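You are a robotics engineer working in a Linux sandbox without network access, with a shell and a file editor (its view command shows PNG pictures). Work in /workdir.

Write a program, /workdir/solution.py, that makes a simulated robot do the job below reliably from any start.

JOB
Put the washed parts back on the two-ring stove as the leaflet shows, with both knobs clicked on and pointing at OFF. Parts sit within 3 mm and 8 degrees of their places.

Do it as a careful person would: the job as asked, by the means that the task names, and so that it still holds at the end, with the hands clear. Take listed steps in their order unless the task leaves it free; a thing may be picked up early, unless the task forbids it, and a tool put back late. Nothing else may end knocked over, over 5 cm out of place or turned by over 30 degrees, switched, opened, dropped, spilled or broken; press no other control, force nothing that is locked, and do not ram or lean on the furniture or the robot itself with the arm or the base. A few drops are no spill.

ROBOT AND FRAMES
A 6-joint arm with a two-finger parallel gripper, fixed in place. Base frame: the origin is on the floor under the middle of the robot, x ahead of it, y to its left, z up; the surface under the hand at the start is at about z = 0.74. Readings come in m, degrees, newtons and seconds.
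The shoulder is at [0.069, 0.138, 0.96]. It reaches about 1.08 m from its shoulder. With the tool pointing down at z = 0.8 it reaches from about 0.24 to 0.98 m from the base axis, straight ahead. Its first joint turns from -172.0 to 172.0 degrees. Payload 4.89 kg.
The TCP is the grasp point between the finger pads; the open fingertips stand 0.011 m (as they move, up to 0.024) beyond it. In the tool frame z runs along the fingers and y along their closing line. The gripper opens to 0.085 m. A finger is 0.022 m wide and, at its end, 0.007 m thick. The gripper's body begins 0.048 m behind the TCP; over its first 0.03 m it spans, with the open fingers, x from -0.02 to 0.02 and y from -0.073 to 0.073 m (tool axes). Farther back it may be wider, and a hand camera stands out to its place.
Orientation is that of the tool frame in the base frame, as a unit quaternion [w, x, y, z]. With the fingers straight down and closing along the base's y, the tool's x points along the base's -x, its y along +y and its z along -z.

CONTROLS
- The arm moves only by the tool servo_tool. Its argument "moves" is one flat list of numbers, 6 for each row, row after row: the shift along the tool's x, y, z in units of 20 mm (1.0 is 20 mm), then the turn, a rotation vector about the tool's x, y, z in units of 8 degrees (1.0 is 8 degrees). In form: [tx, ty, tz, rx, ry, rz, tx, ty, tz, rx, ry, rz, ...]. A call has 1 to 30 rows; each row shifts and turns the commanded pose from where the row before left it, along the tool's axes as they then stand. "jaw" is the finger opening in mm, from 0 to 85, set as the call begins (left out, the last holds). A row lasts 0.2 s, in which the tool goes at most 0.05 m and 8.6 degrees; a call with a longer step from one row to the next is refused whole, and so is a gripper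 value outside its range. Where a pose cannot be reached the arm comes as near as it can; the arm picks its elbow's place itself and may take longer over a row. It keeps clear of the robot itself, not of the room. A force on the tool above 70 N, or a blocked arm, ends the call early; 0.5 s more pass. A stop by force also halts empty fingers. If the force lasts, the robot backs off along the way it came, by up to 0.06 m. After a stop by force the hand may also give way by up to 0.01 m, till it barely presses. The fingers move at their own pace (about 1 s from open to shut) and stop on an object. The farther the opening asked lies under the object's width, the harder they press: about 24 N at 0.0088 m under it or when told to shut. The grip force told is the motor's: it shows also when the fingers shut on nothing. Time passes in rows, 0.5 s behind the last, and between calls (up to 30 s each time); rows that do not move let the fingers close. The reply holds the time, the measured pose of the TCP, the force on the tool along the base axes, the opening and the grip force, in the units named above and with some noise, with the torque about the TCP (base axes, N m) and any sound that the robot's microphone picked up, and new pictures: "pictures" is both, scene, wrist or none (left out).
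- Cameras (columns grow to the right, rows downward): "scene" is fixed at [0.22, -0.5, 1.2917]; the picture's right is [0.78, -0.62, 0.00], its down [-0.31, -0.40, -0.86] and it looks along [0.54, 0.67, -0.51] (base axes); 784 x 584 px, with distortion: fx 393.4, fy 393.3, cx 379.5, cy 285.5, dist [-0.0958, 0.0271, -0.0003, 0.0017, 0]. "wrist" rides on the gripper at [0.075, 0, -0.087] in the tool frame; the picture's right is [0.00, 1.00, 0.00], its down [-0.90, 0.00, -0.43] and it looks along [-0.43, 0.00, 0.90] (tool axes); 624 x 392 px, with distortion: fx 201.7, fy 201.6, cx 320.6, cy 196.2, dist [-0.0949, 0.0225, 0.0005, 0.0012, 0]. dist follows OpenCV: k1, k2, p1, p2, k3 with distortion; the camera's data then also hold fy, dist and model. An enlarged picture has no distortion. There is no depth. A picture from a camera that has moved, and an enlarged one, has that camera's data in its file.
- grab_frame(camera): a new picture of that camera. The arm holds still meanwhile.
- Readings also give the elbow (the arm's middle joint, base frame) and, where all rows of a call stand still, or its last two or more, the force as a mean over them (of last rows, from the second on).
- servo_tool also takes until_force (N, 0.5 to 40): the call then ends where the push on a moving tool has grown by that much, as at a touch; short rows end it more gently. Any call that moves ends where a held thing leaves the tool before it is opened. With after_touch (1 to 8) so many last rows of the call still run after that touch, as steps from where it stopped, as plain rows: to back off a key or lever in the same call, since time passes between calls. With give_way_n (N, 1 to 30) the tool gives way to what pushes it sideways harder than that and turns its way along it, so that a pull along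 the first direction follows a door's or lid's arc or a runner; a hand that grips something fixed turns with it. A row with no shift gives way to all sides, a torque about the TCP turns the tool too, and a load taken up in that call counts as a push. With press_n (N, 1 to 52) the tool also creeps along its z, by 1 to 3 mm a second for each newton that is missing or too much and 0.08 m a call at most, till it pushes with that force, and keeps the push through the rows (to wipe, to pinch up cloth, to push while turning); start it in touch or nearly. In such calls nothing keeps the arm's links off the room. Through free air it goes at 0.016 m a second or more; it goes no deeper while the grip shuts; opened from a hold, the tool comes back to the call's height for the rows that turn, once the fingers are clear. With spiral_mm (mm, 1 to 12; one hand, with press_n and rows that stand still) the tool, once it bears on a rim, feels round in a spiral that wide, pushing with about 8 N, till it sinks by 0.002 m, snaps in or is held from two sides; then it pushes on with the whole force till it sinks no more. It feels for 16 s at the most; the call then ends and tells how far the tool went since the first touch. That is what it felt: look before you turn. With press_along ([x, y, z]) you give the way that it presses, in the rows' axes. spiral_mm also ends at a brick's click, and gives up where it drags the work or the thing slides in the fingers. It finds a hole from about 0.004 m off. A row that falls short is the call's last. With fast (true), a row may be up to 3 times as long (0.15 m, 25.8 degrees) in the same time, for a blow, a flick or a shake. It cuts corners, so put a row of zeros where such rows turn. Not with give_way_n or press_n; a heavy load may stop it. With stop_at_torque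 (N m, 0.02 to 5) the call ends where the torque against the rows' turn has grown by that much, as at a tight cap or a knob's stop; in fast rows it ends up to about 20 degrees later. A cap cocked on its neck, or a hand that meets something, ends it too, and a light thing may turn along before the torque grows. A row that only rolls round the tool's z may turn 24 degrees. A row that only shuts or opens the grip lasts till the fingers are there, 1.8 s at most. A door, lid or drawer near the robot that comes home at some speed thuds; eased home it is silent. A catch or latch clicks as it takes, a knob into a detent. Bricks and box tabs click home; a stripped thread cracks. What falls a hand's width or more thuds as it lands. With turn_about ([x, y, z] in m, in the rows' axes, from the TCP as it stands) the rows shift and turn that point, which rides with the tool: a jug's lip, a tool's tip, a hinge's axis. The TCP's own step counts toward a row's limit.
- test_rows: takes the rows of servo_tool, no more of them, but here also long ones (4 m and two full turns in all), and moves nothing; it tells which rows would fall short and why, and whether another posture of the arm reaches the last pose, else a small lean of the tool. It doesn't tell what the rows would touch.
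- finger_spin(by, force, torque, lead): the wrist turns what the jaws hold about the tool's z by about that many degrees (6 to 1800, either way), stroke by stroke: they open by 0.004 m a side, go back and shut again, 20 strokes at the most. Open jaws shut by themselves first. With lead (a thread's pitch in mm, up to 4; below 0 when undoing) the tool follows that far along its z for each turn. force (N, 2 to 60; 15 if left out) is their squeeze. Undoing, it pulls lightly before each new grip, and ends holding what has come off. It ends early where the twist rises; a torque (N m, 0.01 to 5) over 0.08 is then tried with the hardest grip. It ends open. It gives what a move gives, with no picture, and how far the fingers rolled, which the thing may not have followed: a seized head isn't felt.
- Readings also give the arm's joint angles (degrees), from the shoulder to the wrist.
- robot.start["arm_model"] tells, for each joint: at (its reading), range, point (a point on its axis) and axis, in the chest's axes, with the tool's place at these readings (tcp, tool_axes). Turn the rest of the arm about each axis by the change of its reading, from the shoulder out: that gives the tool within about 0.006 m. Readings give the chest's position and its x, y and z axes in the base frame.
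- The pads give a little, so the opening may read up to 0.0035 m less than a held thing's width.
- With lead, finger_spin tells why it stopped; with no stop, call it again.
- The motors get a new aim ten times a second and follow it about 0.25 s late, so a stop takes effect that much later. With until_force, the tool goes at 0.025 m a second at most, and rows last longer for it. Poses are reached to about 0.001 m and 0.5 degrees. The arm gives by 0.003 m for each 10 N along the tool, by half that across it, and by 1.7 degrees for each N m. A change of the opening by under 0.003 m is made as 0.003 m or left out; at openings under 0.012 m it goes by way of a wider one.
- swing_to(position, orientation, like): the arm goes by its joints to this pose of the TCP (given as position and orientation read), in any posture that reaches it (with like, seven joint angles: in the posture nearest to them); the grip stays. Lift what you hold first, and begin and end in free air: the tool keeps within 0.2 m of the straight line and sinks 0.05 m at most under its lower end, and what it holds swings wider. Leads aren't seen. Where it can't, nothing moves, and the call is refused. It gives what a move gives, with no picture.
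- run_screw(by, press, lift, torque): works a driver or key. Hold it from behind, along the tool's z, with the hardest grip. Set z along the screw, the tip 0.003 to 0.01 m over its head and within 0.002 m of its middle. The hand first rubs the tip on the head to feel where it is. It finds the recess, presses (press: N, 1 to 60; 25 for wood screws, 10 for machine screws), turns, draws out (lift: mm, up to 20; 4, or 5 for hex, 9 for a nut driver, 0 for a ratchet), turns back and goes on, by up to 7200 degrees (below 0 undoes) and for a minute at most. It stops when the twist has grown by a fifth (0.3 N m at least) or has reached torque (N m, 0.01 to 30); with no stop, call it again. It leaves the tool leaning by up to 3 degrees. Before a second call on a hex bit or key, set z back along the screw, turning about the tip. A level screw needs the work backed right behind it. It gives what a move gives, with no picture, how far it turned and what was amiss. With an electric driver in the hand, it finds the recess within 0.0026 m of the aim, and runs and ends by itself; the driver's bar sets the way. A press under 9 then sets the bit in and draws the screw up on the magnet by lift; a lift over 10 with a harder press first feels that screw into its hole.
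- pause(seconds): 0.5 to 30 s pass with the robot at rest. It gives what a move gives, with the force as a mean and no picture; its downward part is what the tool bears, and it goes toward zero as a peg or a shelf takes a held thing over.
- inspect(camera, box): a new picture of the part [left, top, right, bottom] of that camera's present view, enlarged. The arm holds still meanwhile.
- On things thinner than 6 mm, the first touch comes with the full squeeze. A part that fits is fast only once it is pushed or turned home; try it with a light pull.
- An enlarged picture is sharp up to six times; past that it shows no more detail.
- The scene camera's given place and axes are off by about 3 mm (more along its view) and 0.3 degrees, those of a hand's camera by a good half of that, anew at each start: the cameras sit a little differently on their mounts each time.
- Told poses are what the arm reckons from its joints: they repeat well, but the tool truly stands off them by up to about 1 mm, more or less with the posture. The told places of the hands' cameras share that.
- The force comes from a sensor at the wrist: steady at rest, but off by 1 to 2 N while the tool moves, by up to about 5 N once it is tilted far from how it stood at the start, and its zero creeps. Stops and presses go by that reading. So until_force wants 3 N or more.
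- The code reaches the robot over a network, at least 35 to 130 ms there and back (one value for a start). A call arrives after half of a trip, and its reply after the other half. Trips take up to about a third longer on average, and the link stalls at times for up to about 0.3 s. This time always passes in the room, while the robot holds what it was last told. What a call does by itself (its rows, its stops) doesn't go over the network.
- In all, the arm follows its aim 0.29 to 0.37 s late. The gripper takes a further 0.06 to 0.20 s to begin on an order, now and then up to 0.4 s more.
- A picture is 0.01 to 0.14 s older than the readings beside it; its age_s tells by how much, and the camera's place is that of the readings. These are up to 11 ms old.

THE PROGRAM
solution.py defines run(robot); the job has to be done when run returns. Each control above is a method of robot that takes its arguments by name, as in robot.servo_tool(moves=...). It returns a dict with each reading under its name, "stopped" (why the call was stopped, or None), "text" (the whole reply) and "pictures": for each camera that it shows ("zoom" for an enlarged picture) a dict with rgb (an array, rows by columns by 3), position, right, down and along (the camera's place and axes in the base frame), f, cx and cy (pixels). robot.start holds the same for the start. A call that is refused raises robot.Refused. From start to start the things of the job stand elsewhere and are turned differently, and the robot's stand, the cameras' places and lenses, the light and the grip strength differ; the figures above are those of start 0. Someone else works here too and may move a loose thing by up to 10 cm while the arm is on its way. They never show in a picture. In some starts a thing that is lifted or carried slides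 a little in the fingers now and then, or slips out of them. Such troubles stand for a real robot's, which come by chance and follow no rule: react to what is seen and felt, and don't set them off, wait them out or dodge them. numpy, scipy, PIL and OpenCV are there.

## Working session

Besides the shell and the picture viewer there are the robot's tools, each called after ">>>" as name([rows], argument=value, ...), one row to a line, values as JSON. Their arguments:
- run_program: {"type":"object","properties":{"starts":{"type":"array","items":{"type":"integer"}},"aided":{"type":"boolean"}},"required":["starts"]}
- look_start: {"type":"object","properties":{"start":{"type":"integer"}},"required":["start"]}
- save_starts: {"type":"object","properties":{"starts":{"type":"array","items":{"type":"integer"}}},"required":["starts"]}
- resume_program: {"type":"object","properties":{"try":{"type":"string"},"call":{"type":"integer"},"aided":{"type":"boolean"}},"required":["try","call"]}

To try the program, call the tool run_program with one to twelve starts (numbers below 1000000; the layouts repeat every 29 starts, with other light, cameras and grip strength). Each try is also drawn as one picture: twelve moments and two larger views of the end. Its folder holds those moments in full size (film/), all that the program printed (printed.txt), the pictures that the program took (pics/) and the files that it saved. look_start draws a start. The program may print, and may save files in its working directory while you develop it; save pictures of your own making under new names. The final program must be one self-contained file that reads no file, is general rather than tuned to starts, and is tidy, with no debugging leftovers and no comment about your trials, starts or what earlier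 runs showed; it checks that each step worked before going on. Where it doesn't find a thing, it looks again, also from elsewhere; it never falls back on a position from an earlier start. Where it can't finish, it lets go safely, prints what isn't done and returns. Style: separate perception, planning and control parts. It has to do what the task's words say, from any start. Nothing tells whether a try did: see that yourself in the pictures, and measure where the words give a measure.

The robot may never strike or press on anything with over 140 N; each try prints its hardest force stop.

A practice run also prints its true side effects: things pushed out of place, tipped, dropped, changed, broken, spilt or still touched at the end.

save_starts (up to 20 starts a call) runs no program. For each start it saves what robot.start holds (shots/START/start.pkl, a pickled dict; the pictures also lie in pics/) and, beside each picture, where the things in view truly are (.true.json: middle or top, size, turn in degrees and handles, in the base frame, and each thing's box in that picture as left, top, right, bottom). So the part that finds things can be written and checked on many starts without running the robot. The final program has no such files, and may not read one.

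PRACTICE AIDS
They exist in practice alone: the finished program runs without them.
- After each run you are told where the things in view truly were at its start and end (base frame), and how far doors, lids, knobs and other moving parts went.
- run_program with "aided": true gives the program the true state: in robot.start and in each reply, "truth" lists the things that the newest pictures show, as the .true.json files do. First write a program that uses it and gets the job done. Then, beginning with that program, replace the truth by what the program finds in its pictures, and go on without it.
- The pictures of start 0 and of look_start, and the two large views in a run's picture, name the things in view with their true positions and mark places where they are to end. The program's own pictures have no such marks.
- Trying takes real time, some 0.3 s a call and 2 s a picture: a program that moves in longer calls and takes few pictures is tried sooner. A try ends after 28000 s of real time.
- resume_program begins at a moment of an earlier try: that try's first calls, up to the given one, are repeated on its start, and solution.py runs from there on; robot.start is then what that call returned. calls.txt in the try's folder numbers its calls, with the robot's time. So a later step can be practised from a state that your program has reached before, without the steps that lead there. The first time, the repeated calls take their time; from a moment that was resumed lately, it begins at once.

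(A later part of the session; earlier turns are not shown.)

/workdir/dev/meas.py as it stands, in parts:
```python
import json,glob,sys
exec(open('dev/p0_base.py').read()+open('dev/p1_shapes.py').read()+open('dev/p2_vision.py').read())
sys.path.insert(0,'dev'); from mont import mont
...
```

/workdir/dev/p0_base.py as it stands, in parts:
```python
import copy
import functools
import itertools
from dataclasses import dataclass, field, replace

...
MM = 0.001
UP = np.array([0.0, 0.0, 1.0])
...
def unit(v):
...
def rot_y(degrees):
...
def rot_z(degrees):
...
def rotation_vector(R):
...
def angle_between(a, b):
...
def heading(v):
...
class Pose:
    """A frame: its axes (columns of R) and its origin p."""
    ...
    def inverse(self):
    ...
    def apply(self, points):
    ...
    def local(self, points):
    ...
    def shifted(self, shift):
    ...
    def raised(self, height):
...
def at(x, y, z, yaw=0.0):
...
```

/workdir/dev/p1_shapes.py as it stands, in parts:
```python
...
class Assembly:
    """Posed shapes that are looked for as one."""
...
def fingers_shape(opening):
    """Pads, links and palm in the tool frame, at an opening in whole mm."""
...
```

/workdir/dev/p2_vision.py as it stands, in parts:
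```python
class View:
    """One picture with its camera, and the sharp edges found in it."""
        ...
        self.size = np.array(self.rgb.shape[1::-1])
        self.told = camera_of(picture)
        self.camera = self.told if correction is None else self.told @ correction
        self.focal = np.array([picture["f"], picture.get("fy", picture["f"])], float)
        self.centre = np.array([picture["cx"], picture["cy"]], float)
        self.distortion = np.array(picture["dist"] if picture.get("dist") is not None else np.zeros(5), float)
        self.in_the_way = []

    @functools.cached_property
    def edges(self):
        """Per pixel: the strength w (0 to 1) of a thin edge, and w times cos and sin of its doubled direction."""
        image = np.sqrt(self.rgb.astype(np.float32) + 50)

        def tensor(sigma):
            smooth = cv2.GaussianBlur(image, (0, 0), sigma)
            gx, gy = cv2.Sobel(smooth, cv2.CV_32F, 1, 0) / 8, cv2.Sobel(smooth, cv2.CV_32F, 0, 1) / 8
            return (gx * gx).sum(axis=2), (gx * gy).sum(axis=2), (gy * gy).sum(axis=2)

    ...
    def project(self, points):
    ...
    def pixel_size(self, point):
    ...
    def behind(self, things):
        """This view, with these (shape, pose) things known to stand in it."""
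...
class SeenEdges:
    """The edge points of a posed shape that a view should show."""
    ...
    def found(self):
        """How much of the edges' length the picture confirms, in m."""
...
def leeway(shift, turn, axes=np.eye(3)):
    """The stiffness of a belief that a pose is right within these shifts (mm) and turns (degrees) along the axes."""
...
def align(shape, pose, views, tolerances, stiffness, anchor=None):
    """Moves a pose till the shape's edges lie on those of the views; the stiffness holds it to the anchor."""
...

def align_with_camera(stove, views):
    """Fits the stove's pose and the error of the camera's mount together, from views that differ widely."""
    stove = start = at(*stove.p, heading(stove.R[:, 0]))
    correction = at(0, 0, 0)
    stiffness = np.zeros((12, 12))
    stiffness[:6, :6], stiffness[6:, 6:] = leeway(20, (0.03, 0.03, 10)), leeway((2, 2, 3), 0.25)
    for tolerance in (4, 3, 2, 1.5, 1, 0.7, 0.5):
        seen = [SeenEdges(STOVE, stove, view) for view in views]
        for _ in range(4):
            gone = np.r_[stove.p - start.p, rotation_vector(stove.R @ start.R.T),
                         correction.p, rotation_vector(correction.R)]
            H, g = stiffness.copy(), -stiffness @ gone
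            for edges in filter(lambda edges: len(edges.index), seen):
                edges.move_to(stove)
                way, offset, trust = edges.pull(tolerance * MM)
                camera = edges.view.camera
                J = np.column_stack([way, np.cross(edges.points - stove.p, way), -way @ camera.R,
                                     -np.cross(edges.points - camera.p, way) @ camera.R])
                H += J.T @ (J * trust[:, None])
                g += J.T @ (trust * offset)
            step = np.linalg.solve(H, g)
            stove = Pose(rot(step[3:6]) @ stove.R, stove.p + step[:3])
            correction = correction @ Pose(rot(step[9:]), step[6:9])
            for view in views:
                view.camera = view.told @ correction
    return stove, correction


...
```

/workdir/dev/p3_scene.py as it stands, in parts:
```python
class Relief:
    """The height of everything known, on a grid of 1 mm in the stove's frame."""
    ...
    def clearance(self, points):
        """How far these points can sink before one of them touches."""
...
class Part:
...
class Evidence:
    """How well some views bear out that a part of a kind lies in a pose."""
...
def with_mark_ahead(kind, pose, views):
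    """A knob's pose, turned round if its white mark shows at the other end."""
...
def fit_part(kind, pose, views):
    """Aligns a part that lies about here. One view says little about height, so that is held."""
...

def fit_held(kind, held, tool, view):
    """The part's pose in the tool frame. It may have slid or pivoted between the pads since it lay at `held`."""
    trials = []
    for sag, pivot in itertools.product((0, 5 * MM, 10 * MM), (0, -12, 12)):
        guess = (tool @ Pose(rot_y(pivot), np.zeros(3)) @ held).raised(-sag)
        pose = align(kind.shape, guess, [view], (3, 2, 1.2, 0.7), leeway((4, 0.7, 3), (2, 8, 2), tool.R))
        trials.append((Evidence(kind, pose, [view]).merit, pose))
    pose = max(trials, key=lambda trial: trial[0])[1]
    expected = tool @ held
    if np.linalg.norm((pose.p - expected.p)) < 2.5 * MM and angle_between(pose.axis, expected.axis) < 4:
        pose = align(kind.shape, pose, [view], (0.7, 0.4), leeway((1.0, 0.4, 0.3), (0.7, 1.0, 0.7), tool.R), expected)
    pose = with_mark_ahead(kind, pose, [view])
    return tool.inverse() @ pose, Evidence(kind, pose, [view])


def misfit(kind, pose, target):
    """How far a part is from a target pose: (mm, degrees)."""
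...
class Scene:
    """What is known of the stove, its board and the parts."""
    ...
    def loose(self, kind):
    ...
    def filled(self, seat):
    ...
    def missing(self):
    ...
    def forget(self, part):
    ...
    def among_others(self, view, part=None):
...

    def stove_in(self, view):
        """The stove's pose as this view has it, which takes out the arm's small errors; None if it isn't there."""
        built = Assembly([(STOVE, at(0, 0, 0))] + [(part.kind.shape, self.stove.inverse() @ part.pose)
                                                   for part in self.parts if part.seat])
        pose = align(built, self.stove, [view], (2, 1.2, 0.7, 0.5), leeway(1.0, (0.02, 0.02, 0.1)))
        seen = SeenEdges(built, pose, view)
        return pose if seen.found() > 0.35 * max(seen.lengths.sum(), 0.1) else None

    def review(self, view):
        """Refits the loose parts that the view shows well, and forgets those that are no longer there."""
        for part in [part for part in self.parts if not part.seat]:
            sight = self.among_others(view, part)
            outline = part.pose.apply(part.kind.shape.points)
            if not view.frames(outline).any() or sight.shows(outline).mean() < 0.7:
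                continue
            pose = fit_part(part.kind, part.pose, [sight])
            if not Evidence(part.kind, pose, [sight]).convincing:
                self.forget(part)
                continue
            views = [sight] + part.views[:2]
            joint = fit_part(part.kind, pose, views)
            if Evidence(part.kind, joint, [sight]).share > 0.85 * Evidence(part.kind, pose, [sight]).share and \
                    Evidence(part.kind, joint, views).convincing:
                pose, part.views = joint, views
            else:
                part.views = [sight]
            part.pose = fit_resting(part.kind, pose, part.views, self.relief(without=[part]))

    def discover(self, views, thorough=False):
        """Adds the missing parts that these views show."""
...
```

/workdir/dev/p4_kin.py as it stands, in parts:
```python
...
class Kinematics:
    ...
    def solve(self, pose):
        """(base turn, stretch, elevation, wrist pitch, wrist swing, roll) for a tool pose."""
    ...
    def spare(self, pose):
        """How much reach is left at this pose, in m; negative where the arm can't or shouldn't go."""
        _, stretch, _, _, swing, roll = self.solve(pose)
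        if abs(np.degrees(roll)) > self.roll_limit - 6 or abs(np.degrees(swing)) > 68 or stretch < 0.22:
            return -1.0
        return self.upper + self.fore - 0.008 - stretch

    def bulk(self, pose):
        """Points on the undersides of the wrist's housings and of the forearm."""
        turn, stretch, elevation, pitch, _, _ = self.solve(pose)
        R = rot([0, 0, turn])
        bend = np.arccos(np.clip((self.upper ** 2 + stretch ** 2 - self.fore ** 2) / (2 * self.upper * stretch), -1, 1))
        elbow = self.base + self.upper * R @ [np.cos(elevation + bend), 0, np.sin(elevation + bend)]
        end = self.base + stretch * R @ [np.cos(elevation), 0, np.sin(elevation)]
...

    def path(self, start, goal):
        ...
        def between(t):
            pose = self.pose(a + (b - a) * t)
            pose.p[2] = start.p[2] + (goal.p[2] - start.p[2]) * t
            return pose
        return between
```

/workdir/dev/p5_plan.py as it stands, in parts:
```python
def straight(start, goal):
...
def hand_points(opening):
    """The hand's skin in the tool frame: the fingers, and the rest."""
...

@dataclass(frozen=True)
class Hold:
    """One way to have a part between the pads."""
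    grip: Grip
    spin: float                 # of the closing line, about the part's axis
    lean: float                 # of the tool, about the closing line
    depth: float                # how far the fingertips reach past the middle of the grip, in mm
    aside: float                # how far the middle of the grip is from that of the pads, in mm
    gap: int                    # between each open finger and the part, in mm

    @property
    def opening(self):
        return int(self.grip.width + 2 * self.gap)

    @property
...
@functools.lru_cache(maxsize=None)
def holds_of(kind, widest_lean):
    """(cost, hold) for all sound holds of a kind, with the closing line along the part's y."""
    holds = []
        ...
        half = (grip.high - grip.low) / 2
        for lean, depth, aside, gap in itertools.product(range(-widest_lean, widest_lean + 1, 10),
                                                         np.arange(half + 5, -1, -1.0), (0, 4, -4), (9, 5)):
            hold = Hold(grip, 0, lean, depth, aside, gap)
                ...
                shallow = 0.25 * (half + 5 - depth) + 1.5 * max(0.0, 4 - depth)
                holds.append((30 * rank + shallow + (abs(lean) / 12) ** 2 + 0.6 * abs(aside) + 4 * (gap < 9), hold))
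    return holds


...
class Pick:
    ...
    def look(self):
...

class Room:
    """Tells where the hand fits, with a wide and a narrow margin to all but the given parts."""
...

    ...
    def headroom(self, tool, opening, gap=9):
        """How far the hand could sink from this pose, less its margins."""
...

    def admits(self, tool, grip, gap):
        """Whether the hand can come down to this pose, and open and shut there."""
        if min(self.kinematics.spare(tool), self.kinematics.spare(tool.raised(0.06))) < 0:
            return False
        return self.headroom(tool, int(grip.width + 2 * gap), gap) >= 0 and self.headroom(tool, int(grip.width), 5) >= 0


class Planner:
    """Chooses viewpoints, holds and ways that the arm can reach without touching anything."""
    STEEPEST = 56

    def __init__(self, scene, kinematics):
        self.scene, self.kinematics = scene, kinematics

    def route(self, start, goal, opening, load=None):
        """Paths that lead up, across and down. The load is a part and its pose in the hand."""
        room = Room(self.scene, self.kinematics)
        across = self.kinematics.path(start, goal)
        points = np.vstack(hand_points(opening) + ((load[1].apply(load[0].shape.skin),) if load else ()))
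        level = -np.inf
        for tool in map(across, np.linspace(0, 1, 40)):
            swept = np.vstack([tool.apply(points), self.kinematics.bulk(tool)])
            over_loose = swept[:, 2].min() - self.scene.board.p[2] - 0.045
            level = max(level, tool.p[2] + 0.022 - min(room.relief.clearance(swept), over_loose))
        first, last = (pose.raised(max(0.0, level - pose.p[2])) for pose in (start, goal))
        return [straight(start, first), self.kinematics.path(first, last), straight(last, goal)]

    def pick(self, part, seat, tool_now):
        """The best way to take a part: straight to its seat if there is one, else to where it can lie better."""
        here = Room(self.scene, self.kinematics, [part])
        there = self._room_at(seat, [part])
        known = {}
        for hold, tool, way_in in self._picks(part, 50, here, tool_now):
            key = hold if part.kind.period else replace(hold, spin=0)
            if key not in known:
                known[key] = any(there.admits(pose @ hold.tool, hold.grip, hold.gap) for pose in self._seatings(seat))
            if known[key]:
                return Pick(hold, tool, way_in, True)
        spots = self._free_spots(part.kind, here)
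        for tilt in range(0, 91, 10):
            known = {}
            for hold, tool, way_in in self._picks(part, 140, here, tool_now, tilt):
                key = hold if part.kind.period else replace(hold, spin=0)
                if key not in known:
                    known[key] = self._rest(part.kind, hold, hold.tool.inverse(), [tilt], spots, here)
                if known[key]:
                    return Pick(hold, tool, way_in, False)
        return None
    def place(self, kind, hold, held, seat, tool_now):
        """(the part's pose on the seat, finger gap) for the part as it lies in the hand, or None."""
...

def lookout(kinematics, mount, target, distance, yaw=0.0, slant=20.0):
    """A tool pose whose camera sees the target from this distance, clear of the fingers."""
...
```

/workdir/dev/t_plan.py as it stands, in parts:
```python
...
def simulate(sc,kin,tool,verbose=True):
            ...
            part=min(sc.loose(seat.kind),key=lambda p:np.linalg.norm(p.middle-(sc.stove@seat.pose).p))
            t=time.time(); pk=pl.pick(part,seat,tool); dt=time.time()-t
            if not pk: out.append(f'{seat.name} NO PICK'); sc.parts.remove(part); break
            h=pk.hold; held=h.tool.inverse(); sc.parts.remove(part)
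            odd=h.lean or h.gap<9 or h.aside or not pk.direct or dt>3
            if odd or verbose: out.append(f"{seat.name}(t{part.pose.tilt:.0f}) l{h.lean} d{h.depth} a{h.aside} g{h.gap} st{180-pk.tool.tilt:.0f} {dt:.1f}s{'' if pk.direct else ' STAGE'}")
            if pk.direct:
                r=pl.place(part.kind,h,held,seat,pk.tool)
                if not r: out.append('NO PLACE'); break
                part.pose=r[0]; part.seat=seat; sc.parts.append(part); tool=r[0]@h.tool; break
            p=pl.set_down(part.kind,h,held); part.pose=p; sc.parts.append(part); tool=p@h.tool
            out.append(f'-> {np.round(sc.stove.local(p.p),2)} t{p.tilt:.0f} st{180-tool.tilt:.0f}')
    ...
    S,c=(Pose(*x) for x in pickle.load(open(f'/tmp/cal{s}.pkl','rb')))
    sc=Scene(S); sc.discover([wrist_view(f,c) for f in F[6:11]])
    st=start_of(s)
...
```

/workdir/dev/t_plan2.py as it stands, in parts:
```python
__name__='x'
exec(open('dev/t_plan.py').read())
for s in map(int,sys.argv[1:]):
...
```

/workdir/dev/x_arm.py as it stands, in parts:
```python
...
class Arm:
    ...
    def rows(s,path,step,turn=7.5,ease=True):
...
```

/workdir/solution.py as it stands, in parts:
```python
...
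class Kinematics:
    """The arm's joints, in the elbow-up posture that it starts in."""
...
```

```bash
cd /workdir && python3 - <<'E'
s=open('dev/p4_kin.py').read()
s=s.replace("self.upper + self.fore - 0.008 - stretch","self.upper + self.fore - 0.004 - stretch")
s=s.replace('''    def bulk(self, pose):''','''    def within_reach(self, pose):
        """The pose, drawn in towards the robot as far as need be."""
        inward = unit((self.base - pose.p) * [1, 1, 0])
        for _ in range(3):
            pose = pose.shifted(inward * max(0.0, self.solve(pose)[1] - self.upper - self.fore + 0.004))
        return pose

    def bulk(self, pose):''')
s=s.replace("""            pose.p[2] = start.p[2] + (goal.p[2] - start.p[2]) * t
            return pose
""","""            pose.p[2] = start.p[2] + (goal.p[2] - start.p[2]) * t
            return self.within_reach(pose)
""")
open('dev/p4_kin.py','w').write(s)

s=open('dev/p5_plan.py').read()
s=s.replace("""range(-widest_lean, widest_lean + 1, 10),
                                                         np.arange(half + 5, -1, -1.0), (0, 4, -4), (9, 5)):""","""range(-140, 141, 5), np.arange(half + 5, -1, -1.0),
                                                         (0, 4, -4, 7, -7), (9, 5)):""")
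s=s.replace("def holds_of(kind, widest_lean):","def holds_of(kind):")
s=s.replace("0.6 * abs(aside) + 4","aside ** 2 / 6 + 4")
a=s.index("@dataclass\nclass Pick"); b=s.index("class Room")
s=s[:a]+'''@dataclass
class Pick:
    hold: Hold
    tool: Pose

    @property
    def way_out(self):
        """As near to straight up as the part between the fingers allows."""
        return unit(UP - self.tool.R[:, 1] * self.tool.R[2, 1])


'''+s[b:]
a=s.index("class Planner"); b=s.index("def lookout")
s=s[:a]+'''class Planner:
    """Chooses holds and ways that the arm can reach without touching anything."""
    STEEPEST = 56               # the tool's lean from straight down

    def __init__(self, scene, kinematics):
        self.scene, self.kinematics = scene, kinematics

    def route(self, start, goal, opening, load=None):
        """Paths that lead up, across and down. The load is a shape and its pose in the hand."""
        if np.linalg.norm((goal.p - start.p)[:2]) < 0.01 and start.turn_to(goal) < 6:
            return [straight(start, goal)]
        relief = Room(self.scene, self.kinematics).relief
        points = np.vstack(hand_points(opening) + ((load[1].apply(load[0].skin),) if load else ()))
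        level = -np.inf
        for tool in map(self.kinematics.path(start, goal), np.linspace(0, 1, 40)):
            swept = tool.apply(points)
            over_loose_parts = swept[:, 2].min() - self.scene.board.p[2] - 0.045
            room = min(relief.clearance(swept), relief.clearance(self.kinematics.bulk(tool)), over_loose_parts)
            level = max(level, tool.p[2] - room + 0.02)
        first, last = (self.kinematics.within_reach(pose.raised(max(0.0, level - pose.p[2]))) for pose in (start, goal))
        return [straight(start, first), self.kinematics.path(first, last), straight(last, goal)]

    def backed_off(self, tool, opening):
        """A free pose from which the camera sees what lies between the fingers at the given one."""
        pose = tool.shifted(-0.07 * tool.axis)
        room = Room(self.scene, self.kinematics)
        while room.headroom(pose, opening) < 0.01:
            pose = pose.raised(0.005)
        return self.kinematics.within_reach(pose)

    def pick_for_seat(self, part, seat, tool_now):
        """The best way to take a part so that it can go straight on its seat, or None."""
        there, seatings, known = self._room_at(seat, [part]), self._seatings(seat), {}

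        def can_seat(hold):
            key = hold if part.kind.period else replace(hold, spin=0)
            if key not in known:
                known[key] = abs(hold.lean) <= 50 and any(there.admits(pose @ hold.tool, hold) for pose in seatings)
            return known[key]
        return next(self._picks(part, tool_now, can_seat), None)

    def pick_for_turning(self, part, tool_now):
        """The way to take a part in which it can be put down most upright on a free spot, or None."""
        room = Room(self.scene, self.kinematics, [part])
        spots, picks = self._free_spots(part.kind, room), list(self._picks(part, tool_now, lambda hold: True))
        for tilt, pick in itertools.product(range(0, 91, 10), picks):
            if abs(pick.hold.lean) <= self.STEEPEST + tilt and \\
                    self._rest(part.kind, pick.hold, pick.hold.tool.inverse(), [tilt], spots, room):
                return pick
        return None

    def placing(self, hold, held, seat, tool_now):
        """(the part's pose on the seat, the hold with the gap to let go by) as the part lies in the hand, or None."""
        room, roll_now = self._room_at(seat, []), self.kinematics.solve(tool_now)[5]

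        def effort(pose):
            roll = self.kinematics.solve(pose @ held.inverse())[5]
            return abs(roll - roll_now) + 0.3 * abs(roll)

        for gap, leniency in ((9, 0.0), (5, 0.0), (9, 1.5 * MM), (5, 1.5 * MM)):
            for pose in sorted(self._seatings(seat), key=effort):
                if room.admits((pose @ held.inverse()).raised(leniency), replace(hold, gap=gap)):
                    return pose, replace(hold, gap=gap)
        return None

    def setting_down(self, kind, hold, held):
        """The most upright pose in which the part in the hand can be put on a free spot, or None."""
        room = Room(self.scene, self.kinematics)
        return self._rest(kind, hold, held, range(0, 181, 10), self._free_spots(kind, room), room)

    def _picks(self, part, tool_now, suits):
        """Picks whose hold suits, the best first, and one at most for each attitude of the tool."""
        room, roll_now = Room(self.scene, self.kinematics, [part]), self.kinematics.solve(tool_now)[5]
        downhill, options = heading(part.pose.R.T @ UP), []
        for (grip, _), group in itertools.groupby(holds_of(part.kind), lambda entry: (entry[1].grip, entry[1].lean)):
            group = list(group)
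            spins = downhill + np.arange(0, 360, 10) if grip.round else np.arange(0, 360, min(part.kind.period, 180))
            for spin in spins:
                hold = replace(group[-1][1], spin=spin, aside=0)
                tool = part.pose @ hold.tool
                steep, slope = 180 - tool.tilt, abs(90 - angle_between(tool.R[:, 1], UP))
                if steep <= self.STEEPEST and slope <= 30 and self.kinematics.spare(tool) > -0.01 and \\
                        room.headroom(tool.raised(0.008), hold.opening, hold.gap) >= 0:
                    roll = self.kinematics.solve(tool)[5]
                    cost = (steep / 16) ** 2 + (slope / 6) ** 2 + 0.4 * abs(roll - roll_now) + 0.2 * abs(roll)
                    options += [(cost + own, spin, hold) for own, hold in group]
        served = set()
        for _, spin, hold in sorted(options, key=lambda option: option[0]):
            if (hold.grip, hold.lean, spin) not in served:
                hold = replace(hold, spin=spin)
                pick = Pick(hold, part.pose @ hold.tool)
                if room.admits(pick.tool, hold) and room.admits(pick.tool.shifted(0.02 * pick.way_out), hold) \\
                        and suits(hold):
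                    served.add((hold.grip, hold.lean, spin))
                    yield pick

    def _seatings(self, seat):
        """The poses that all count as this seat."""
        return [self.scene.stove @ seat.pose @ at(0, 0, 0, yaw) for yaw in np.arange(0, 360, seat.kind.period or 15)]

    def _room_at(self, seat, without):
        """Parts of the same stack that are narrower than the grip can't meet the pads."""
        inside = [part for part in self.scene.parts if part.seat and np.allclose(part.seat.pose.p[:2], seat.pose.p[:2])
                  and 2 * part.kind.shape.radius / MM < seat.kind.grips[0].width - 1.5]
        return Room(self.scene, self.kinematics, without + inside)

    def _free_spots(self, kind, room):
        """Places on the board that are easy to reach and have the most bare wood around them."""
        level, cell = self.scene.board.p[2], 5 * MM
        around = ndimage.distance_transform_edt(np.abs(room.relief.heights[::5, ::5] - level) < MM) * cell
        spots = []
        for i in np.argwhere((around == ndimage.maximum_filter(around, 9)) & (around > 0.85 * kind.shape.bound)):
            spot = self.scene.stove.apply([*(Relief.LOW + i * cell), level - self.scene.stove.p[2]])
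            spots.append((min(around[tuple(i)], 0.075) - 0.3 * max(0.0, np.linalg.norm(spot[:2]) - 0.8), spot))
        return [spot for _, spot in sorted(spots, key=lambda entry: -entry[0])[:4]]

    def _rest(self, kind, hold, held, tilts, spots, room):
        """A pose on one of the spots for the part in the hand, tilted about the closing line as little as can be."""
        level = rot_z(90 - heading(held.R[1]))
        for tilt, spot in itertools.product(tilts, spots):
            turns = [rot_z(yaw) @ rot_y(side * tilt) @ level for yaw in range(0, 360, 30) for side in (1, -1)]
            turns = [R for R in turns if (R @ held.R[2])[2] < -np.cos(np.radians(self.STEEPEST))]
            if kind is KNOB:
                turns.sort(key=lambda R: -R[:, 0] @ self.scene.stove.R[:, 0])
            for R in turns:
                lowest = ((kind.shape.skin - kind.shape.middle) @ R[2]).min()
                pose = Pose(R, spot - UP * lowest - R @ kind.shape.middle)
                if room.admits(pose @ held.inverse(), hold):
                    return pose
        return None


'''+s[b:]
s=s.replace("def admits(self, tool, grip, gap):","def admits(self, tool, hold):")
s=s.replace("""        if min(self.kinematics.spare(tool), self.kinematics.spare(tool.raised(0.06))) < 0:
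            return False
        return self.headroom(tool, int(grip.width + 2 * gap), gap) >= 0 and self.headroom(tool, int(grip.width), 5) >= 0
""","""        return (self.kinematics.spare(tool) >= 0 and self.kinematics.spare(tool.raised(0.03)) >= 0
                and self.headroom(tool, hold.opening, hold.gap) >= 0 and self.headroom(tool, hold.grip.width, 5) >= 0)
""")
s=s.replace("return int(self.grip.width + 2 * self.gap)","return self.grip.width + 2 * self.gap")
s=s.replace("    @property\n    def tool(self):","    @functools.cached_property\n    def tool(self):")
open('dev/p5_plan.py','w').write(s)

s=open('dev/p0_base.py').read()
s=s.replace('''    @property
    def axis(self):''','''    def turn_to(self, other):
        return float(np.degrees(np.linalg.norm(rotation_vector(self.R.T @ other.R))))

    @property
    def axis(self):''')
s=s.replace("import copy\n","import collections\nimport copy\n").replace("dataclass, field, replace","dataclass, replace")
open('dev/p0_base.py','w').write(s)

s=open('dev/p3_scene.py').read()
a=s.index("    def stove_in(self"); b=s.index("    def review(self")
s=s[:a]+'''    def stove_in(self, view):
        """The stove's pose as this view has it, which takes out the arm's small errors; None if it isn't there."""
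        built = Assembly([(STOVE, at(0, 0, 0))] + [(part.kind.shape, self.stove.inverse() @ part.pose)
                                                   for part in self.parts if part.seat])
        pose = align(built, self.stove, [view], (2, 1.2, 0.7, 0.5), leeway(0.7, (0.02, 0.02, 0.1)))
        seen = SeenEdges(built, pose, view)
        return pose if seen.found() > 0.35 * max(seen.lengths.sum(), 0.1) else None

    def seen_on_seat(self, seat, expected, view):
        """(the part, its misfit) where the view shows a part of the seat's kind about where expected, else None."""
        stove = self.stove_in(view.behind([(seat.kind.shape, expected)])) or self.stove
        target, sight = stove @ self.stove.inverse() @ expected, self.among_others(view)
        pose = align(seat.kind.shape, target, [sight], (2.5, 1.5, 1.0, 0.6), leeway((3, 3, 0.4), (2, 2, 6)))
        pose = with_mark_ahead(seat.kind, pose, [sight])
        if not Evidence(seat.kind, pose, [sight]).convincing:
            return None
        return Part(seat.kind, pose, [sight]), misfit(seat.kind, pose, target)

'''+s[b:]
open('dev/p3_scene.py','w').write(s)

s=open('dev/t_plan.py').read()
s=s.replace("pk=pl.pick(part,seat,tool); dt","pk=pl.pick_for_seat(part,seat,tool); direct=bool(pk); pk=pk or pl.pick_for_turning(part,tool); dt").replace("pk.direct","direct").replace("pl.place(part.kind,h,held","pl.placing(h,held").replace("pl.set_down","pl.setting_down")
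open('dev/t_plan.py','w').write(s)
E
cat > dev/p6_arm.py <<'E'


class Setback(Exception):
    """A step didn't work; the job goes on after a fresh look."""


class Arm:
    """Moves the tool and the fingers, and reads what they feel."""
    STILL = [0.0] * 6

    def __init__(self, robot):
        self.robot, self.reading = robot, robot.start
        self.aim, self.clicked = self.pose, False

    @property
    def pose(self):
        w, x, y, z = self.reading["orientation"]
        return Pose(Rotation.from_quat([x, y, z, w]).as_matrix(), np.array(self.reading["position"], float))

    @property
    def opening(self):
        return int(np.clip(round(self.reading["width"] / MM), 0, 85))

    @property
    def upward_force(self):
        return self.reading["force"][2]

    def holds(self, grip):
        return -3.7 < self.reading["width"] / MM - grip.width < 2.5

    def follow(self, paths):
        """Goes along free paths, one after the other."""
        for path in paths:
            goal = path(1.0)
            if np.linalg.norm(goal.p - self.aim.p) > 0.2 * MM or self.aim.turn_to(goal) > 0.1:
                if not self._run(self._rows(path, 0.045, eased=True), goal):
                    raise Setback(f"a move was stopped ({self.reading['stopped']})")
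                if np.linalg.norm(self.pose.p - goal.p) > 0.015:
                    self.rest()
                    raise Setback("the arm fell short of its aim")

    def feel_towards(self, goal, force, step):
        """Goes straight to the goal or till it meets this force; tells whether it got there."""
        return self._run(self._rows(straight(self.aim, goal), step, eased=False), goal, until_force=force)

    def press_down(self, force, spiral=None):
        """Pushes straight down, feeling round for the hole if asked to, and then takes the load off again."""
        unloaded = self.upward_force
        options = {"spiral_mm": spiral} if spiral else {}
        self._run([self.STILL] * 8, None, press_n=force, press_along=list(map(float, -self.pose.R[2])), **options)
        lowest = self.pose
        for _ in range(4):
            load = self.upward_force - unloaded
            if load < 2.5:
                break
            self.aim = self.pose
            self._run(self._rows(straight(self.aim, self.aim.raised(0.38 * MM * load)), 0.004, eased=False), None)
        return lowest

    def set_opening(self, opening):
        self._run([self.STILL], self.aim, jaw=float(min(opening, 85)))

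    def rest(self):
        """Lets the arm come to a stand, and takes its pose as the point to go on from."""
        self._run([self.STILL], None)

    def _rows(self, path, step, eased):
        """Rows for servo_tool that follow a path from the present aim."""
        ts = np.linspace(0, 1, 21)
        poses = [path(t) for t in ts]
        effort = np.cumsum([0] + [max(np.linalg.norm(b.p - a.p) / step, a.turn_to(b) / 7.5, 1e-9)
                                  for a, b in zip(poses, poses[1:])])
        count = int(np.ceil(effort[-1])) + (2 if eased and effort[-1] > 0.2 else 0)
        pace = np.minimum(np.minimum(np.arange(1, count + 1), np.arange(count, 0, -1)), 3 if eased else 1)
        poses = [self.aim] + [path(t) for t in np.interp(np.cumsum(pace) / pace.sum() * effort[-1], effort, ts)]
        return [[*a.local(b.p) / 0.02, *np.degrees(rotation_vector(a.R.T @ b.R)) / 8] for a, b in zip(poses, poses[1:])]

    def _run(self, rows, goal, **options):
        for first in range(0, len(rows), 30):
            moves = [float(value) for row in rows[first:first + 30] for value in row]
            self.reading = self.robot.servo_tool(moves=moves, **options)
            self.clicked |= any(line.startswith("heard") and ("snap" in line or "click" in line)
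                                for line in self.reading["text"].splitlines())
            if self.reading["stopped"]:
                self.aim = self.pose
                return False
        self.aim = goal or self.pose
        return True


class Eye:
    """The wrist camera."""

    def __init__(self, robot, arm):
        self.robot, self.arm = robot, arm
        self.lens = View(robot.start["pictures"]["wrist"])
        self.mount = arm.pose.inverse() @ self.lens.told
        self.correction = at(0, 0, 0)

    def whole_view(self):
        self.arm.rest()
        return self._view(self.robot.grab_frame(camera="wrist")["pictures"]["wrist"])

    def view_of(self, point, field):
        """An enlarged view that is `field` metres high at the point."""
        self.arm.rest()
        self.lens.camera = self.arm.pose @ self.mount
        height = np.clip(field / self.lens.pixel_size(point), 68, self.lens.size[1])
        half = self.lens.size / self.lens.size[1] * height / 2
        middle = np.clip(self.lens.project(point), half, self.lens.size - half)
        box = [int(round(edge)) for edge in (*(middle - half), *(middle + half))]
        return self._view(self.robot.inspect(camera="wrist", box=box)["pictures"]["zoom"])

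    def _view(self, picture):
        view = View(picture, self.correction)
        view.tool = view.told @ self.mount.inverse()
        view.in_the_way = [(fingers_shape(self.arm.opening), view.tool)]
        return view
E
grep -rn "heard" runs/010_start3/printed.txt | head -3; cat runs/010_start3/pics/011_zoom.json; cat runs/011_start5/pics/015_zoom.json; file runs/011_start5/pics/015_zoom.png;  python3 dev/t_plan2.py 28 27 17 > /tmp/o1 & python3 dev/t_plan2.py 11 5 18 > /tmp/o2; wait; cat /tmp/o1 /tmp/o2 | sed 's/ a0//g; s/ g9//g'
```

```text
8:   SOUND ['heard: snap']
9:  press 22 (array([0.4 , 0.3 , 0.35]), array([0.  , 0.23, 0.11])) [-3.8, -0.1, 21.8] ['mean force: [-3.92, -0.5, 20.14]', 'heard: snap']
20:   SOUND ['heard: snap']
{"position": [0.6202, 0.2185, 0.951], "right": [-0.0019, 1.0, 0.0006], "down": [0.9006, 0.0014, 0.4347], "along": [0.4347, 0.0013, -0.9006], "f": 336.4, "cx": 316.4, "cy": 143.1, "age_s": 0.038}{"position": [0.4651, 0.6103, 1.1607], "right": [-0.0004, 1.0, -0.0005], "down": [0.8505, 0.0006, 0.526], "along": [0.526, -0.0002, -0.8505], "f": 493.5, "cx": 314.7, "cy": 325.5, "age_s": 0.055}28 large burner(t2) l-40 d1.0 st38 0.7s | pan support(t0) l-25 d3.0 a4 st25 0.6s
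27 large burner(t3) l-35 d5.0 a4 st33 0.3s | large ring(t20) l-15 d1.5 st6 0.9s | pan support(t0) l-25 d3.0 a4 st25 0.2s
17 small burner(t180) l-125 d5.0 a-4 st55 17.5s STAGE | -> [-0.14 -0.28 -0.04] t70 st55 | small burner(t70) l-25 d6.0 st45 0.5s | small ring(t27) l5 d3.5 st22 0.7s | pan support(t0) l-10 d4.0 st10 0.1s | pan support(t0) l-5 d5.0 st5 0.1s
11 knob(t0) l0 d1.0 g5 st0 1.3s | large burner(t43) l75 d8.0 st36 2.1s STAGE | -> [-0.11 -0.28 -0.05] t20 st55 | large burner(t20) l5 d10.0 st15 0.6s | large ring(t26) l-25 d1.5 a4 st1 2.0s | small ring(t23) l-5 d3.5 st18 1.2s | pan support(t0) l-15 d3.0 st15 0.5s
5 large burner(t43) l-50 d10.0 st10 0.3s | small ring(t21) l5 d3.5 st16 0.8s | pan support(t0) l-10 d4.0 st10 0.1s
18 large burner(t2) l-25 d3.0 st24 0.3s | large ring(t22) l-15 d1.5 st8 0.8s | pan support(t0) l-25 d3.0 a4 st25 0.1sbash: file: command not found
```

```bash
cd /workdir && python3 - <<'E'
s=open('dev/p6_arm.py').read()
s=s.replace("""        view.tool = view.told @ self.mount.inverse()
        view.in_the_way = [(fingers_shape(self.arm.opening), view.tool)]
""","""        view.in_the_way = [(fingers_shape(self.arm.opening), self.arm.pose)]
""")
open('dev/p6_arm.py','w').write(s)
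E
cat > dev/p7_job.py <<'E'


class GiveUp(Exception):
    """The job can't be finished."""


@dataclass
class Load:
    """The part in the hand."""
    kind: Kind
    hold: Hold
    held: Pose                  # its pose in the tool frame


class Job:
    """Finds the stove and its parts, and seats them one by one."""
    TRIES_PER_SEAT = 8
    WELL_SEATED = (2.0, 4.0)    # mm, degrees
    STOVE_LOOKOUTS = ((0.72, 0.15), (0.7, -0.2), (0.6, 0.4), (0.45, 0.1), (0.9, 0.0))
    SURVEY_TILES = ((0.03, 0.37), (-0.15, 0.37), (-0.16, 0.0), (-0.15, -0.37), (0.03, -0.37))

    def __init__(self, robot):
        self.arm, self.kinematics = Arm(robot), Kinematics(robot.start)
        self.eye, self.home = Eye(robot, self.arm), self.arm.pose
        self.scene = self.planner = self.load = None
        self.clicked_on = set()

    def do(self):
        self.find_stove()
        self.scene.discover([self.look_at(self.scene.stove.apply([x, y, -0.045]), 0.42, 0.3) for x, y in self.SURVEY_TILES])
        tries, trouble = collections.Counter(), None
        while True:
            seat = next((seat for seat in SEATS if not self.scene.filled(seat)), None)
            tries[seat] += 1
            if tries[seat] > self.TRIES_PER_SEAT:
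                raise GiveUp("too many tries")
            try:
                if self.load:
                    self.put_aside()
                if trouble is not None:
                    self.look_around(trouble)
                    trouble = None
                if seat:
                    self.fill(seat)
                elif self.check_stove():
                    return
            except Setback as setback:
                print(f"{seat.name if seat else 'last look'}: {setback}")
                trouble = self.take_stock()

    def withdraw(self):
        """Puts down what the hand has, and takes the hand clear."""
        for _ in range(3):
            try:
                if self.load:
                    self.put_aside()
                return self.travel(self.home)
            except (Setback, GiveUp):
                self.take_stock()

    def undone(self):
        return [seat.name for seat in SEATS if not (self.scene and self.scene.filled(seat))]

    # Looking

    def find_stove(self):
        for x, y in self.STOVE_LOOKOUTS:
            self.travel(lookout(self.kinematics, self.eye.mount, np.array([x, y, TABLE_HEIGHT + 0.06]), 0.45))
            stove = find_stove(self.eye.whole_view())
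            if stove:
                views = [self.look_at(stove.p, 0.33, 0.27, heading(stove.R[:, 0]) + yaw, slant)
                         for yaw, slant in ((-70, 35), (0, 42), (70, 35))]
                stove, self.eye.correction = align_with_camera(stove, views)
                self.scene = Scene(stove)
                self.planner = Planner(self.scene, self.kinematics)
                return
        raise GiveUp("the stove wasn't found")

    def look_at(self, point, distance, field, yaw=0.0, slant=20.0):
        self.travel(lookout(self.kinematics, self.eye.mount, point, distance, yaw, slant))
        return self.eye.view_of(point, field)

    def take_in(self, view):
        """Brings the scene up to date with a view."""
        self.scene.review(view)
        for thorough in (False, True):
            if self.scene.missing():
                self.scene.discover([view], thorough)

    def look_around(self, point, yaw=0.0):
        self.take_in(self.look_at(np.r_[point[:2], self.scene.board.p[2] + 0.02], 0.36, 0.3, yaw, 12))

    def search(self, kind):
        """Looks where a part was last seen and then over the whole table, from changing sides."""
        last = self.scene.last_seen.get(kind, self.scene.stove.p)
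        table = [self.scene.stove.apply([x, y, 0]) for x in (-0.16, 0.0, 0.14) for y in (-0.45, -0.22, 0, 0.22, 0.45)]
        table.sort(key=lambda point: np.linalg.norm(point - last))
        for point, yaw in zip([last] + table[:4] + [last] + table[4:] + table[:4], itertools.cycle((0, 50, -50))):
            if kind not in self.scene.missing():
                return
            self.look_around(point, yaw)

    def check_stove(self):
        """Whether all parts that lie open to view still sit right. One that doesn't counts as loose again."""
        for side in ("left", "right"):
            stack = [part for part in self.scene.parts if part.seat and part.seat.side == side]
            view = self.look_at(self.scene.stove.apply([-0.01, stack[0].seat.pose.p[1], 0.03]), 0.27, 0.24, slant=25)
            for part in stack:
                if part.kind in (KNOB, SUPPORT, LARGE_COVER, TRIVET):
                    self.scene.forget(part)
                    self.judge(part.seat, part.pose, view)
        return not self.undone()

    def judge(self, seat, expected, view):
        """Counts the seat as filled if the view shows its part sitting right."""
        seen = self.scene.seen_on_seat(seat, expected, view)
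        self.scene.last_seen[seat.kind] = expected.p
        if seen and np.all(np.less(seen[1], self.WELL_SEATED)):
            self.scene.parts.append(Part(seat.kind, expected, [], seat))
        elif seen:
            self.scene.parts.append(seen[0])
        return self.scene.filled(seat)

    # Moving parts

    def fill(self, seat):
        if not self.scene.loose(seat.kind) or seat.kind in self.scene.missing():
            self.search(seat.kind)
        if not self.scene.loose(seat.kind):
            raise GiveUp(f"the {seat.name} wasn't found")
        target = self.scene.stove @ seat.pose
        part = min(self.scene.loose(seat.kind), key=lambda part: np.linalg.norm(part.middle - target.p))
        if self.sits_already(part, seat):
            return
        self.take(part, seat)
        if not self.put_on(seat):
            self.put_aside()

    def sits_already(self, part, seat):
        """Takes a second look at a part that seems to be on its seat, and lets it be if it is."""
        target = self.scene.stove @ seat.pose
        if misfit(part.kind, part.pose, target)[0] > 4 or (part.kind is KNOB and seat not in self.clicked_on):
            return False
        view = self.look_at(part.middle, 0.22, 0.1 + part.kind.shape.radius, 60, 30)
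        self.scene.forget(part)
        if self.judge(seat, target, view):
            return True
        self.scene.parts = [other for other in self.scene.parts if view.rgb is not (other.views or [view])[0].rgb
                            or other.seat] + [part]
        return False

    def plan_pick(self, part, seat):
        return (seat and self.planner.pick_for_seat(part, seat, self.arm.pose)) \
            or self.planner.pick_for_turning(part, self.arm.pose)

    def take(self, part, seat=None):
        """Picks up a part, once a close look has shown that it lies where it was thought to."""
        for _ in range(3):
            pick, before = self.plan_pick(part, seat), part.pose
            if not pick:
                self.make_room(part, seat)
            if abs(self.arm.opening - pick.hold.opening) > 2:
                self.arm.set_opening(pick.hold.opening)
            self.travel(self.planner.backed_off(pick.tool, pick.hold.opening))
            self.take_in(self.eye.view_of(part.middle, 0.11 + 1.5 * part.kind.shape.radius))
            if part not in self.scene.parts:
                raise Setback("the part is no longer where it was")
            if len(part.views) > 1 and misfit(part.kind, part.pose, before)[0] < 6:
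                pick = self.plan_pick(part, seat)
                if pick:
                    return self.grasp(part, pick)
        raise Setback("the part's place is unsure")

    def make_room(self, part, seat):
        """Where the hand can't get at a part, it looks again, and then moves the nearest loose one away."""
        others = [other for other in self.scene.parts if not other.seat and other is not part]
        if seat and others and len(part.views) > 1:
            self.take(min(others, key=lambda other: np.linalg.norm(other.middle - part.middle) - other.kind.shape.radius))
            self.put_aside()
        else:
            self.look_around(part.middle, 60)
        raise Setback("the hand had no way to the part")

    def grasp(self, part, pick):
        if abs(self.arm.opening - pick.hold.opening) > 2:
            self.arm.set_opening(pick.hold.opening)
        above = pick.tool.shifted(0.035 * pick.way_out)
        self.travel(above)
        if not self.arm.feel_towards(pick.tool, 5, 0.005) and np.linalg.norm(self.arm.pose.p - pick.tool.p) > 2.5 * MM:
            self.arm.follow([straight(self.arm.aim, above)])
            raise Setback("the fingers met something on the way down")
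        self.arm.set_opening(0)
        if not self.arm.holds(pick.hold.grip) or not self.arm.feel_towards(pick.tool.raised(0.015), 20, 0.005):
            self.arm.set_opening(pick.hold.opening)
            self.arm.follow([straight(self.arm.aim, above)])
            raise Setback("the part didn't come up in the fingers")
        self.scene.forget(part)
        self.load = Load(part.kind, pick.hold, pick.hold.tool.inverse())

    def put_on(self, seat):
        """Seats the part in the hand. False if it can't go there the way it is held."""
        load, tool = self.load, None
        for _ in range(5):
            placing = self.planner.placing(load.hold, load.held, seat, self.arm.pose)
            if not placing:
                return False
            target, load.hold = placing
            self.travel((target @ load.held.inverse()).raised(load.kind.fit_depth + 0.018))
            goal = self.aim_at(target)
            if goal and self.lower_into(goal, seat):
                self.let_go()
                view = self.eye.view_of(target.apply(load.kind.shape.middle), 0.08 + 1.6 * load.kind.shape.radius)
                if not self.judge(seat, target, view):
                    raise Setback("the part doesn't sit right")
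                print(f"{seat.name}: seated")
                return True
        raise Setback("the part didn't go in")

    def see_load(self):
        """Measures how the part lies in the hand; gives the view."""
        load, shape = self.load, self.load.kind.shape
        view = self.eye.view_of((self.arm.pose @ load.held).p - 0.01 * UP, 0.08 + 1.8 * shape.radius)
        if not self.arm.holds(load.hold.grip):
            raise Setback("the part has left the fingers")
        held, evidence = fit_held(load.kind, load.held, self.arm.pose, view)
        if evidence.convincing:
            load.held = held
        return view

    def aim_at(self, target):
        """The tool's pose that puts the held part on the target, as seen from here; None if that is far off."""
        view, tool = self.see_load(), self.arm.pose
        stove = self.scene.stove_in(view.behind([(self.load.kind.shape, tool @ self.load.held)])) or self.scene.stove
        goal = stove @ self.scene.stove.inverse() @ target @ self.load.held.inverse()
        return goal if tool.turn_to(goal) < 5 and np.linalg.norm((goal.p - tool.p)[:2]) < 0.008 else None

    def lower_into(self, goal, seat):
        """Lowers the part till it is home, and tells whether it is."""
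        kind, hover = seat.kind, self.arm.pose
        self.arm.follow([straight(hover, goal.raised(kind.fit_depth + 0.005))])
        if self.arm.feel_towards(goal.raised(-0.006), 4, 0.002):
            self.arm.follow([straight(self.arm.aim, hover)])
            return False
        if not self.arm.holds(self.load.hold.grip):
            raise Setback("the part has left the fingers")
        lowest, play = self.arm.pose, (3.0 if kind is KNOB else 1.8) * MM
        self.arm.clicked = False
        for spiral in (None, 3):
            if lowest.p[2] - goal.p[2] > play:
                lowest = self.arm.press_down(9, spiral)
        if lowest.p[2] - goal.p[2] <= play and (kind is not KNOB or self.click_on(seat)):
            return True
        self.arm.follow([straight(self.arm.aim, self.arm.aim.raised(hover.p[2] - self.arm.aim.p[2]))])
        return False

    def click_on(self, seat):
        """Pushes the knob home. Where no click is heard, a light pull shows whether it is fast."""
        for force in (22, 32):
            if not self.arm.clicked:
                self.arm.press_down(force)
        if self.arm.clicked or not self.arm.feel_towards(self.arm.aim.raised(0.004), 3.5, 0.0007):
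            self.clicked_on.add(seat)
        return seat in self.clicked_on

    def put_aside(self):
        """Puts the part in the hand on a free spot, as upright as can be."""
        load = self.load
        for look in (True, False):
            pose = self.planner.setting_down(load.kind, load.hold, load.held)
            if not pose:
                raise GiveUp(f"there is no room to put the {load.kind.name} down")
            self.travel((pose @ load.held.inverse()).raised(0.02))
            if look:
                self.see_load()
        self.arm.feel_towards((pose @ load.held.inverse()).raised(-0.006), 3.5, 0.002)
        self.let_go()
        self.scene.last_seen[load.kind] = pose.p
        self.take_in(self.eye.view_of(pose.p, 0.2))

    def let_go(self):
        load, tool = self.load, self.arm.aim
        self.arm.set_opening(load.hold.opening)
        self.load = None
        self.scene.last_seen[load.kind] = tool.p
        left = Part(load.kind, tool @ load.held, [])
        self.scene.parts.append(left)
        try:
            self.travel(self.planner.backed_off(tool, load.hold.opening))
        finally:
            self.scene.forget(left)

    def take_stock(self):
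        """After a setback: notes a part that has left the fingers, and gives the place to look at."""
        where = self.arm.pose.p
        self.arm.rest()
        if self.load and not self.arm.holds(self.load.hold.grip):
            self.scene.last_seen[self.load.kind], self.load = where, None
        return where

    def travel(self, goal):
        if self.planner:
            load = self.load and (self.load.kind.shape, self.load.held)
            self.arm.follow(self.planner.route(self.arm.aim, goal, self.arm.opening, load))
        else:
            self.arm.follow([self.kinematics.path(self.arm.aim, goal)])


def run(robot):
    job = Job(robot)
    try:
        job.do()
    except (GiveUp, Setback, robot.Refused) as reason:
        print(f"Stopping: {reason}.")
    job.withdraw()
    print(f"Not done: {', '.join(job.undone())}." if job.undone() else "All parts are back on the stove.")
E
cat > dev/z_debug.py <<'E'


def _debug():
    import time
    def f(p): return np.round(p.p * 1000, 1).tolist(), np.round(np.degrees(rotation_vector(p.R)), 1).tolist()
    def wrap_(owner, name, after):
        orig = getattr(owner, name) if owner else globals()[name]
        def new(*a, **k):
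            t = time.process_time(); r = orig(*a, **k); after(r, time.process_time() - t, *a, **k); return r
        setattr(owner, name, new) if owner else globals().__setitem__(name, new)
    G = {}
    def ev(e): return f"s{e.share:.2f} f{e.finish:.2f} m{e.merit*1000:.0f}"
    def desc(p): return f"{p.kind.name} {np.round(p.middle*1000,1).tolist()} t{p.pose.tilt:.0f} n{len(p.views)} " + (ev(Evidence(p.kind, p.pose, p.views[:1])) if p.views else "")
    def run_(r, dt, s, rows, goal, **k):
        G['t'] = s.reading['time']
        x = [l for l in s.reading['text'].splitlines() if l.startswith('heard')]
        if s.reading['stopped'] or x or 'press_n' in k or 'jaw' in k:
            print(f"    . {G['t']:.0f}s", {a: b for a, b in k.items() if a != 'press_along'}, (s.reading['stopped'] or '')[:150].replace('the force on the tool changed by as much as was asked; the commanded pose now lies on the row\'s line, as far along as the tool got', 'touch'), x, np.round(s.pose.p*1000,1).tolist(), s.reading['force'], 'w', s.reading['width'])
    wrap_(Arm, '_run', run_)
    def view_(r, dt, s, pic):
        G['n'] = G.get('n', 0) + 1
    wrap_(Eye, '_view', view_)
    wrap_(None, 'align_with_camera', lambda r, dt, *a: print('  cal', f(r[0]), f(r[1])))
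    def disc(r, dt, s, views, thorough=False):
        new = [p for p in s.parts if id(p) not in G.setdefault('known', {}) and not p.seat]
        G['known'].update({id(p): p for p in new})
        print(f"  discover pic{G['n']} th={thorough} {dt:.1f}s missing", [k.name for k in s.missing()], *['\n      + ' + desc(p) for p in new])
    wrap_(Scene, 'discover', disc)
    orig_review = Scene.review
    def review(s, view):
        old = {p: p.pose for p in s.parts}
        orig_review(s, view)
        for p, pose in old.items():
            if p not in s.parts: print(f"  review pic{G['n']} LOST", p.kind.name, ev(Evidence(p.kind, fit_part(p.kind, pose, [s.among_others(view)]), [s.among_others(view)])))
            elif p.pose is not pose: print(f"  review pic{G['n']}", desc(p), 'moved %.1f/%.1f' % misfit(p.kind, p.pose, pose))
    Scene.review = review
    wrap_(Job, 'plan_pick', lambda r, dt, s, part, seat: print('  pick', part.kind.name, r and f"l{r.hold.lean} d{r.hold.depth} a{r.hold.aside} g{r.hold.gap} w{r.hold.grip.width} st{180-r.tool.tilt:.0f} yaw{heading(-r.tool.R[:,0]):.0f}", f"{dt:.1f}s"))
    wrap_(None, 'fit_held', lambda r, dt, kind, held, tool, view: print(f"  held pic{G['n']}", ev(r[1]), 'd', np.round((r[0].apply(kind.shape.middle) - held.apply(kind.shape.middle)) * 1000, 1).tolist(), np.round(np.degrees(rotation_vector(r[0].R @ held.R.T)), 1).tolist(), f"{dt:.1f}s"))
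    wrap_(Scene, 'stove_in', lambda r, dt, s, v: print('  stove_in', r and np.round((r.p - s.stove.p) * 1000, 1).tolist(), f"{dt:.1f}s"))
    wrap_(Scene, 'seen_on_seat', lambda r, dt, s, seat, e, v: print(f"  seen pic{G['n']}", seat.name, r and (desc(r[0]), np.round(r[1], 1).tolist())))
    orig_lower = Job.lower_into
    def lower(s, goal, seat):
        print('  lower goal', np.round(goal.p * 1000, 1).tolist()); return orig_lower(s, goal, seat)
    Job.lower_into = lower


_debug()
E
cat > build.sh <<'E'
#!/bin/bash
cd /workdir
cat dev/p[0-9]_*.py > solution.py
[ "$1" = dbg ] && cat dev/z_debug.py >> solution.py
python3 -c "import ast;ast.parse(open('solution.py').read())" && wc -l solution.py
E
chmod +x build.sh; ./build.sh dbg; python3 -m pyflakes solution.py 2>&1 | head
```

```text
1777 solution.py
python3.13: No module named pyflakes
```

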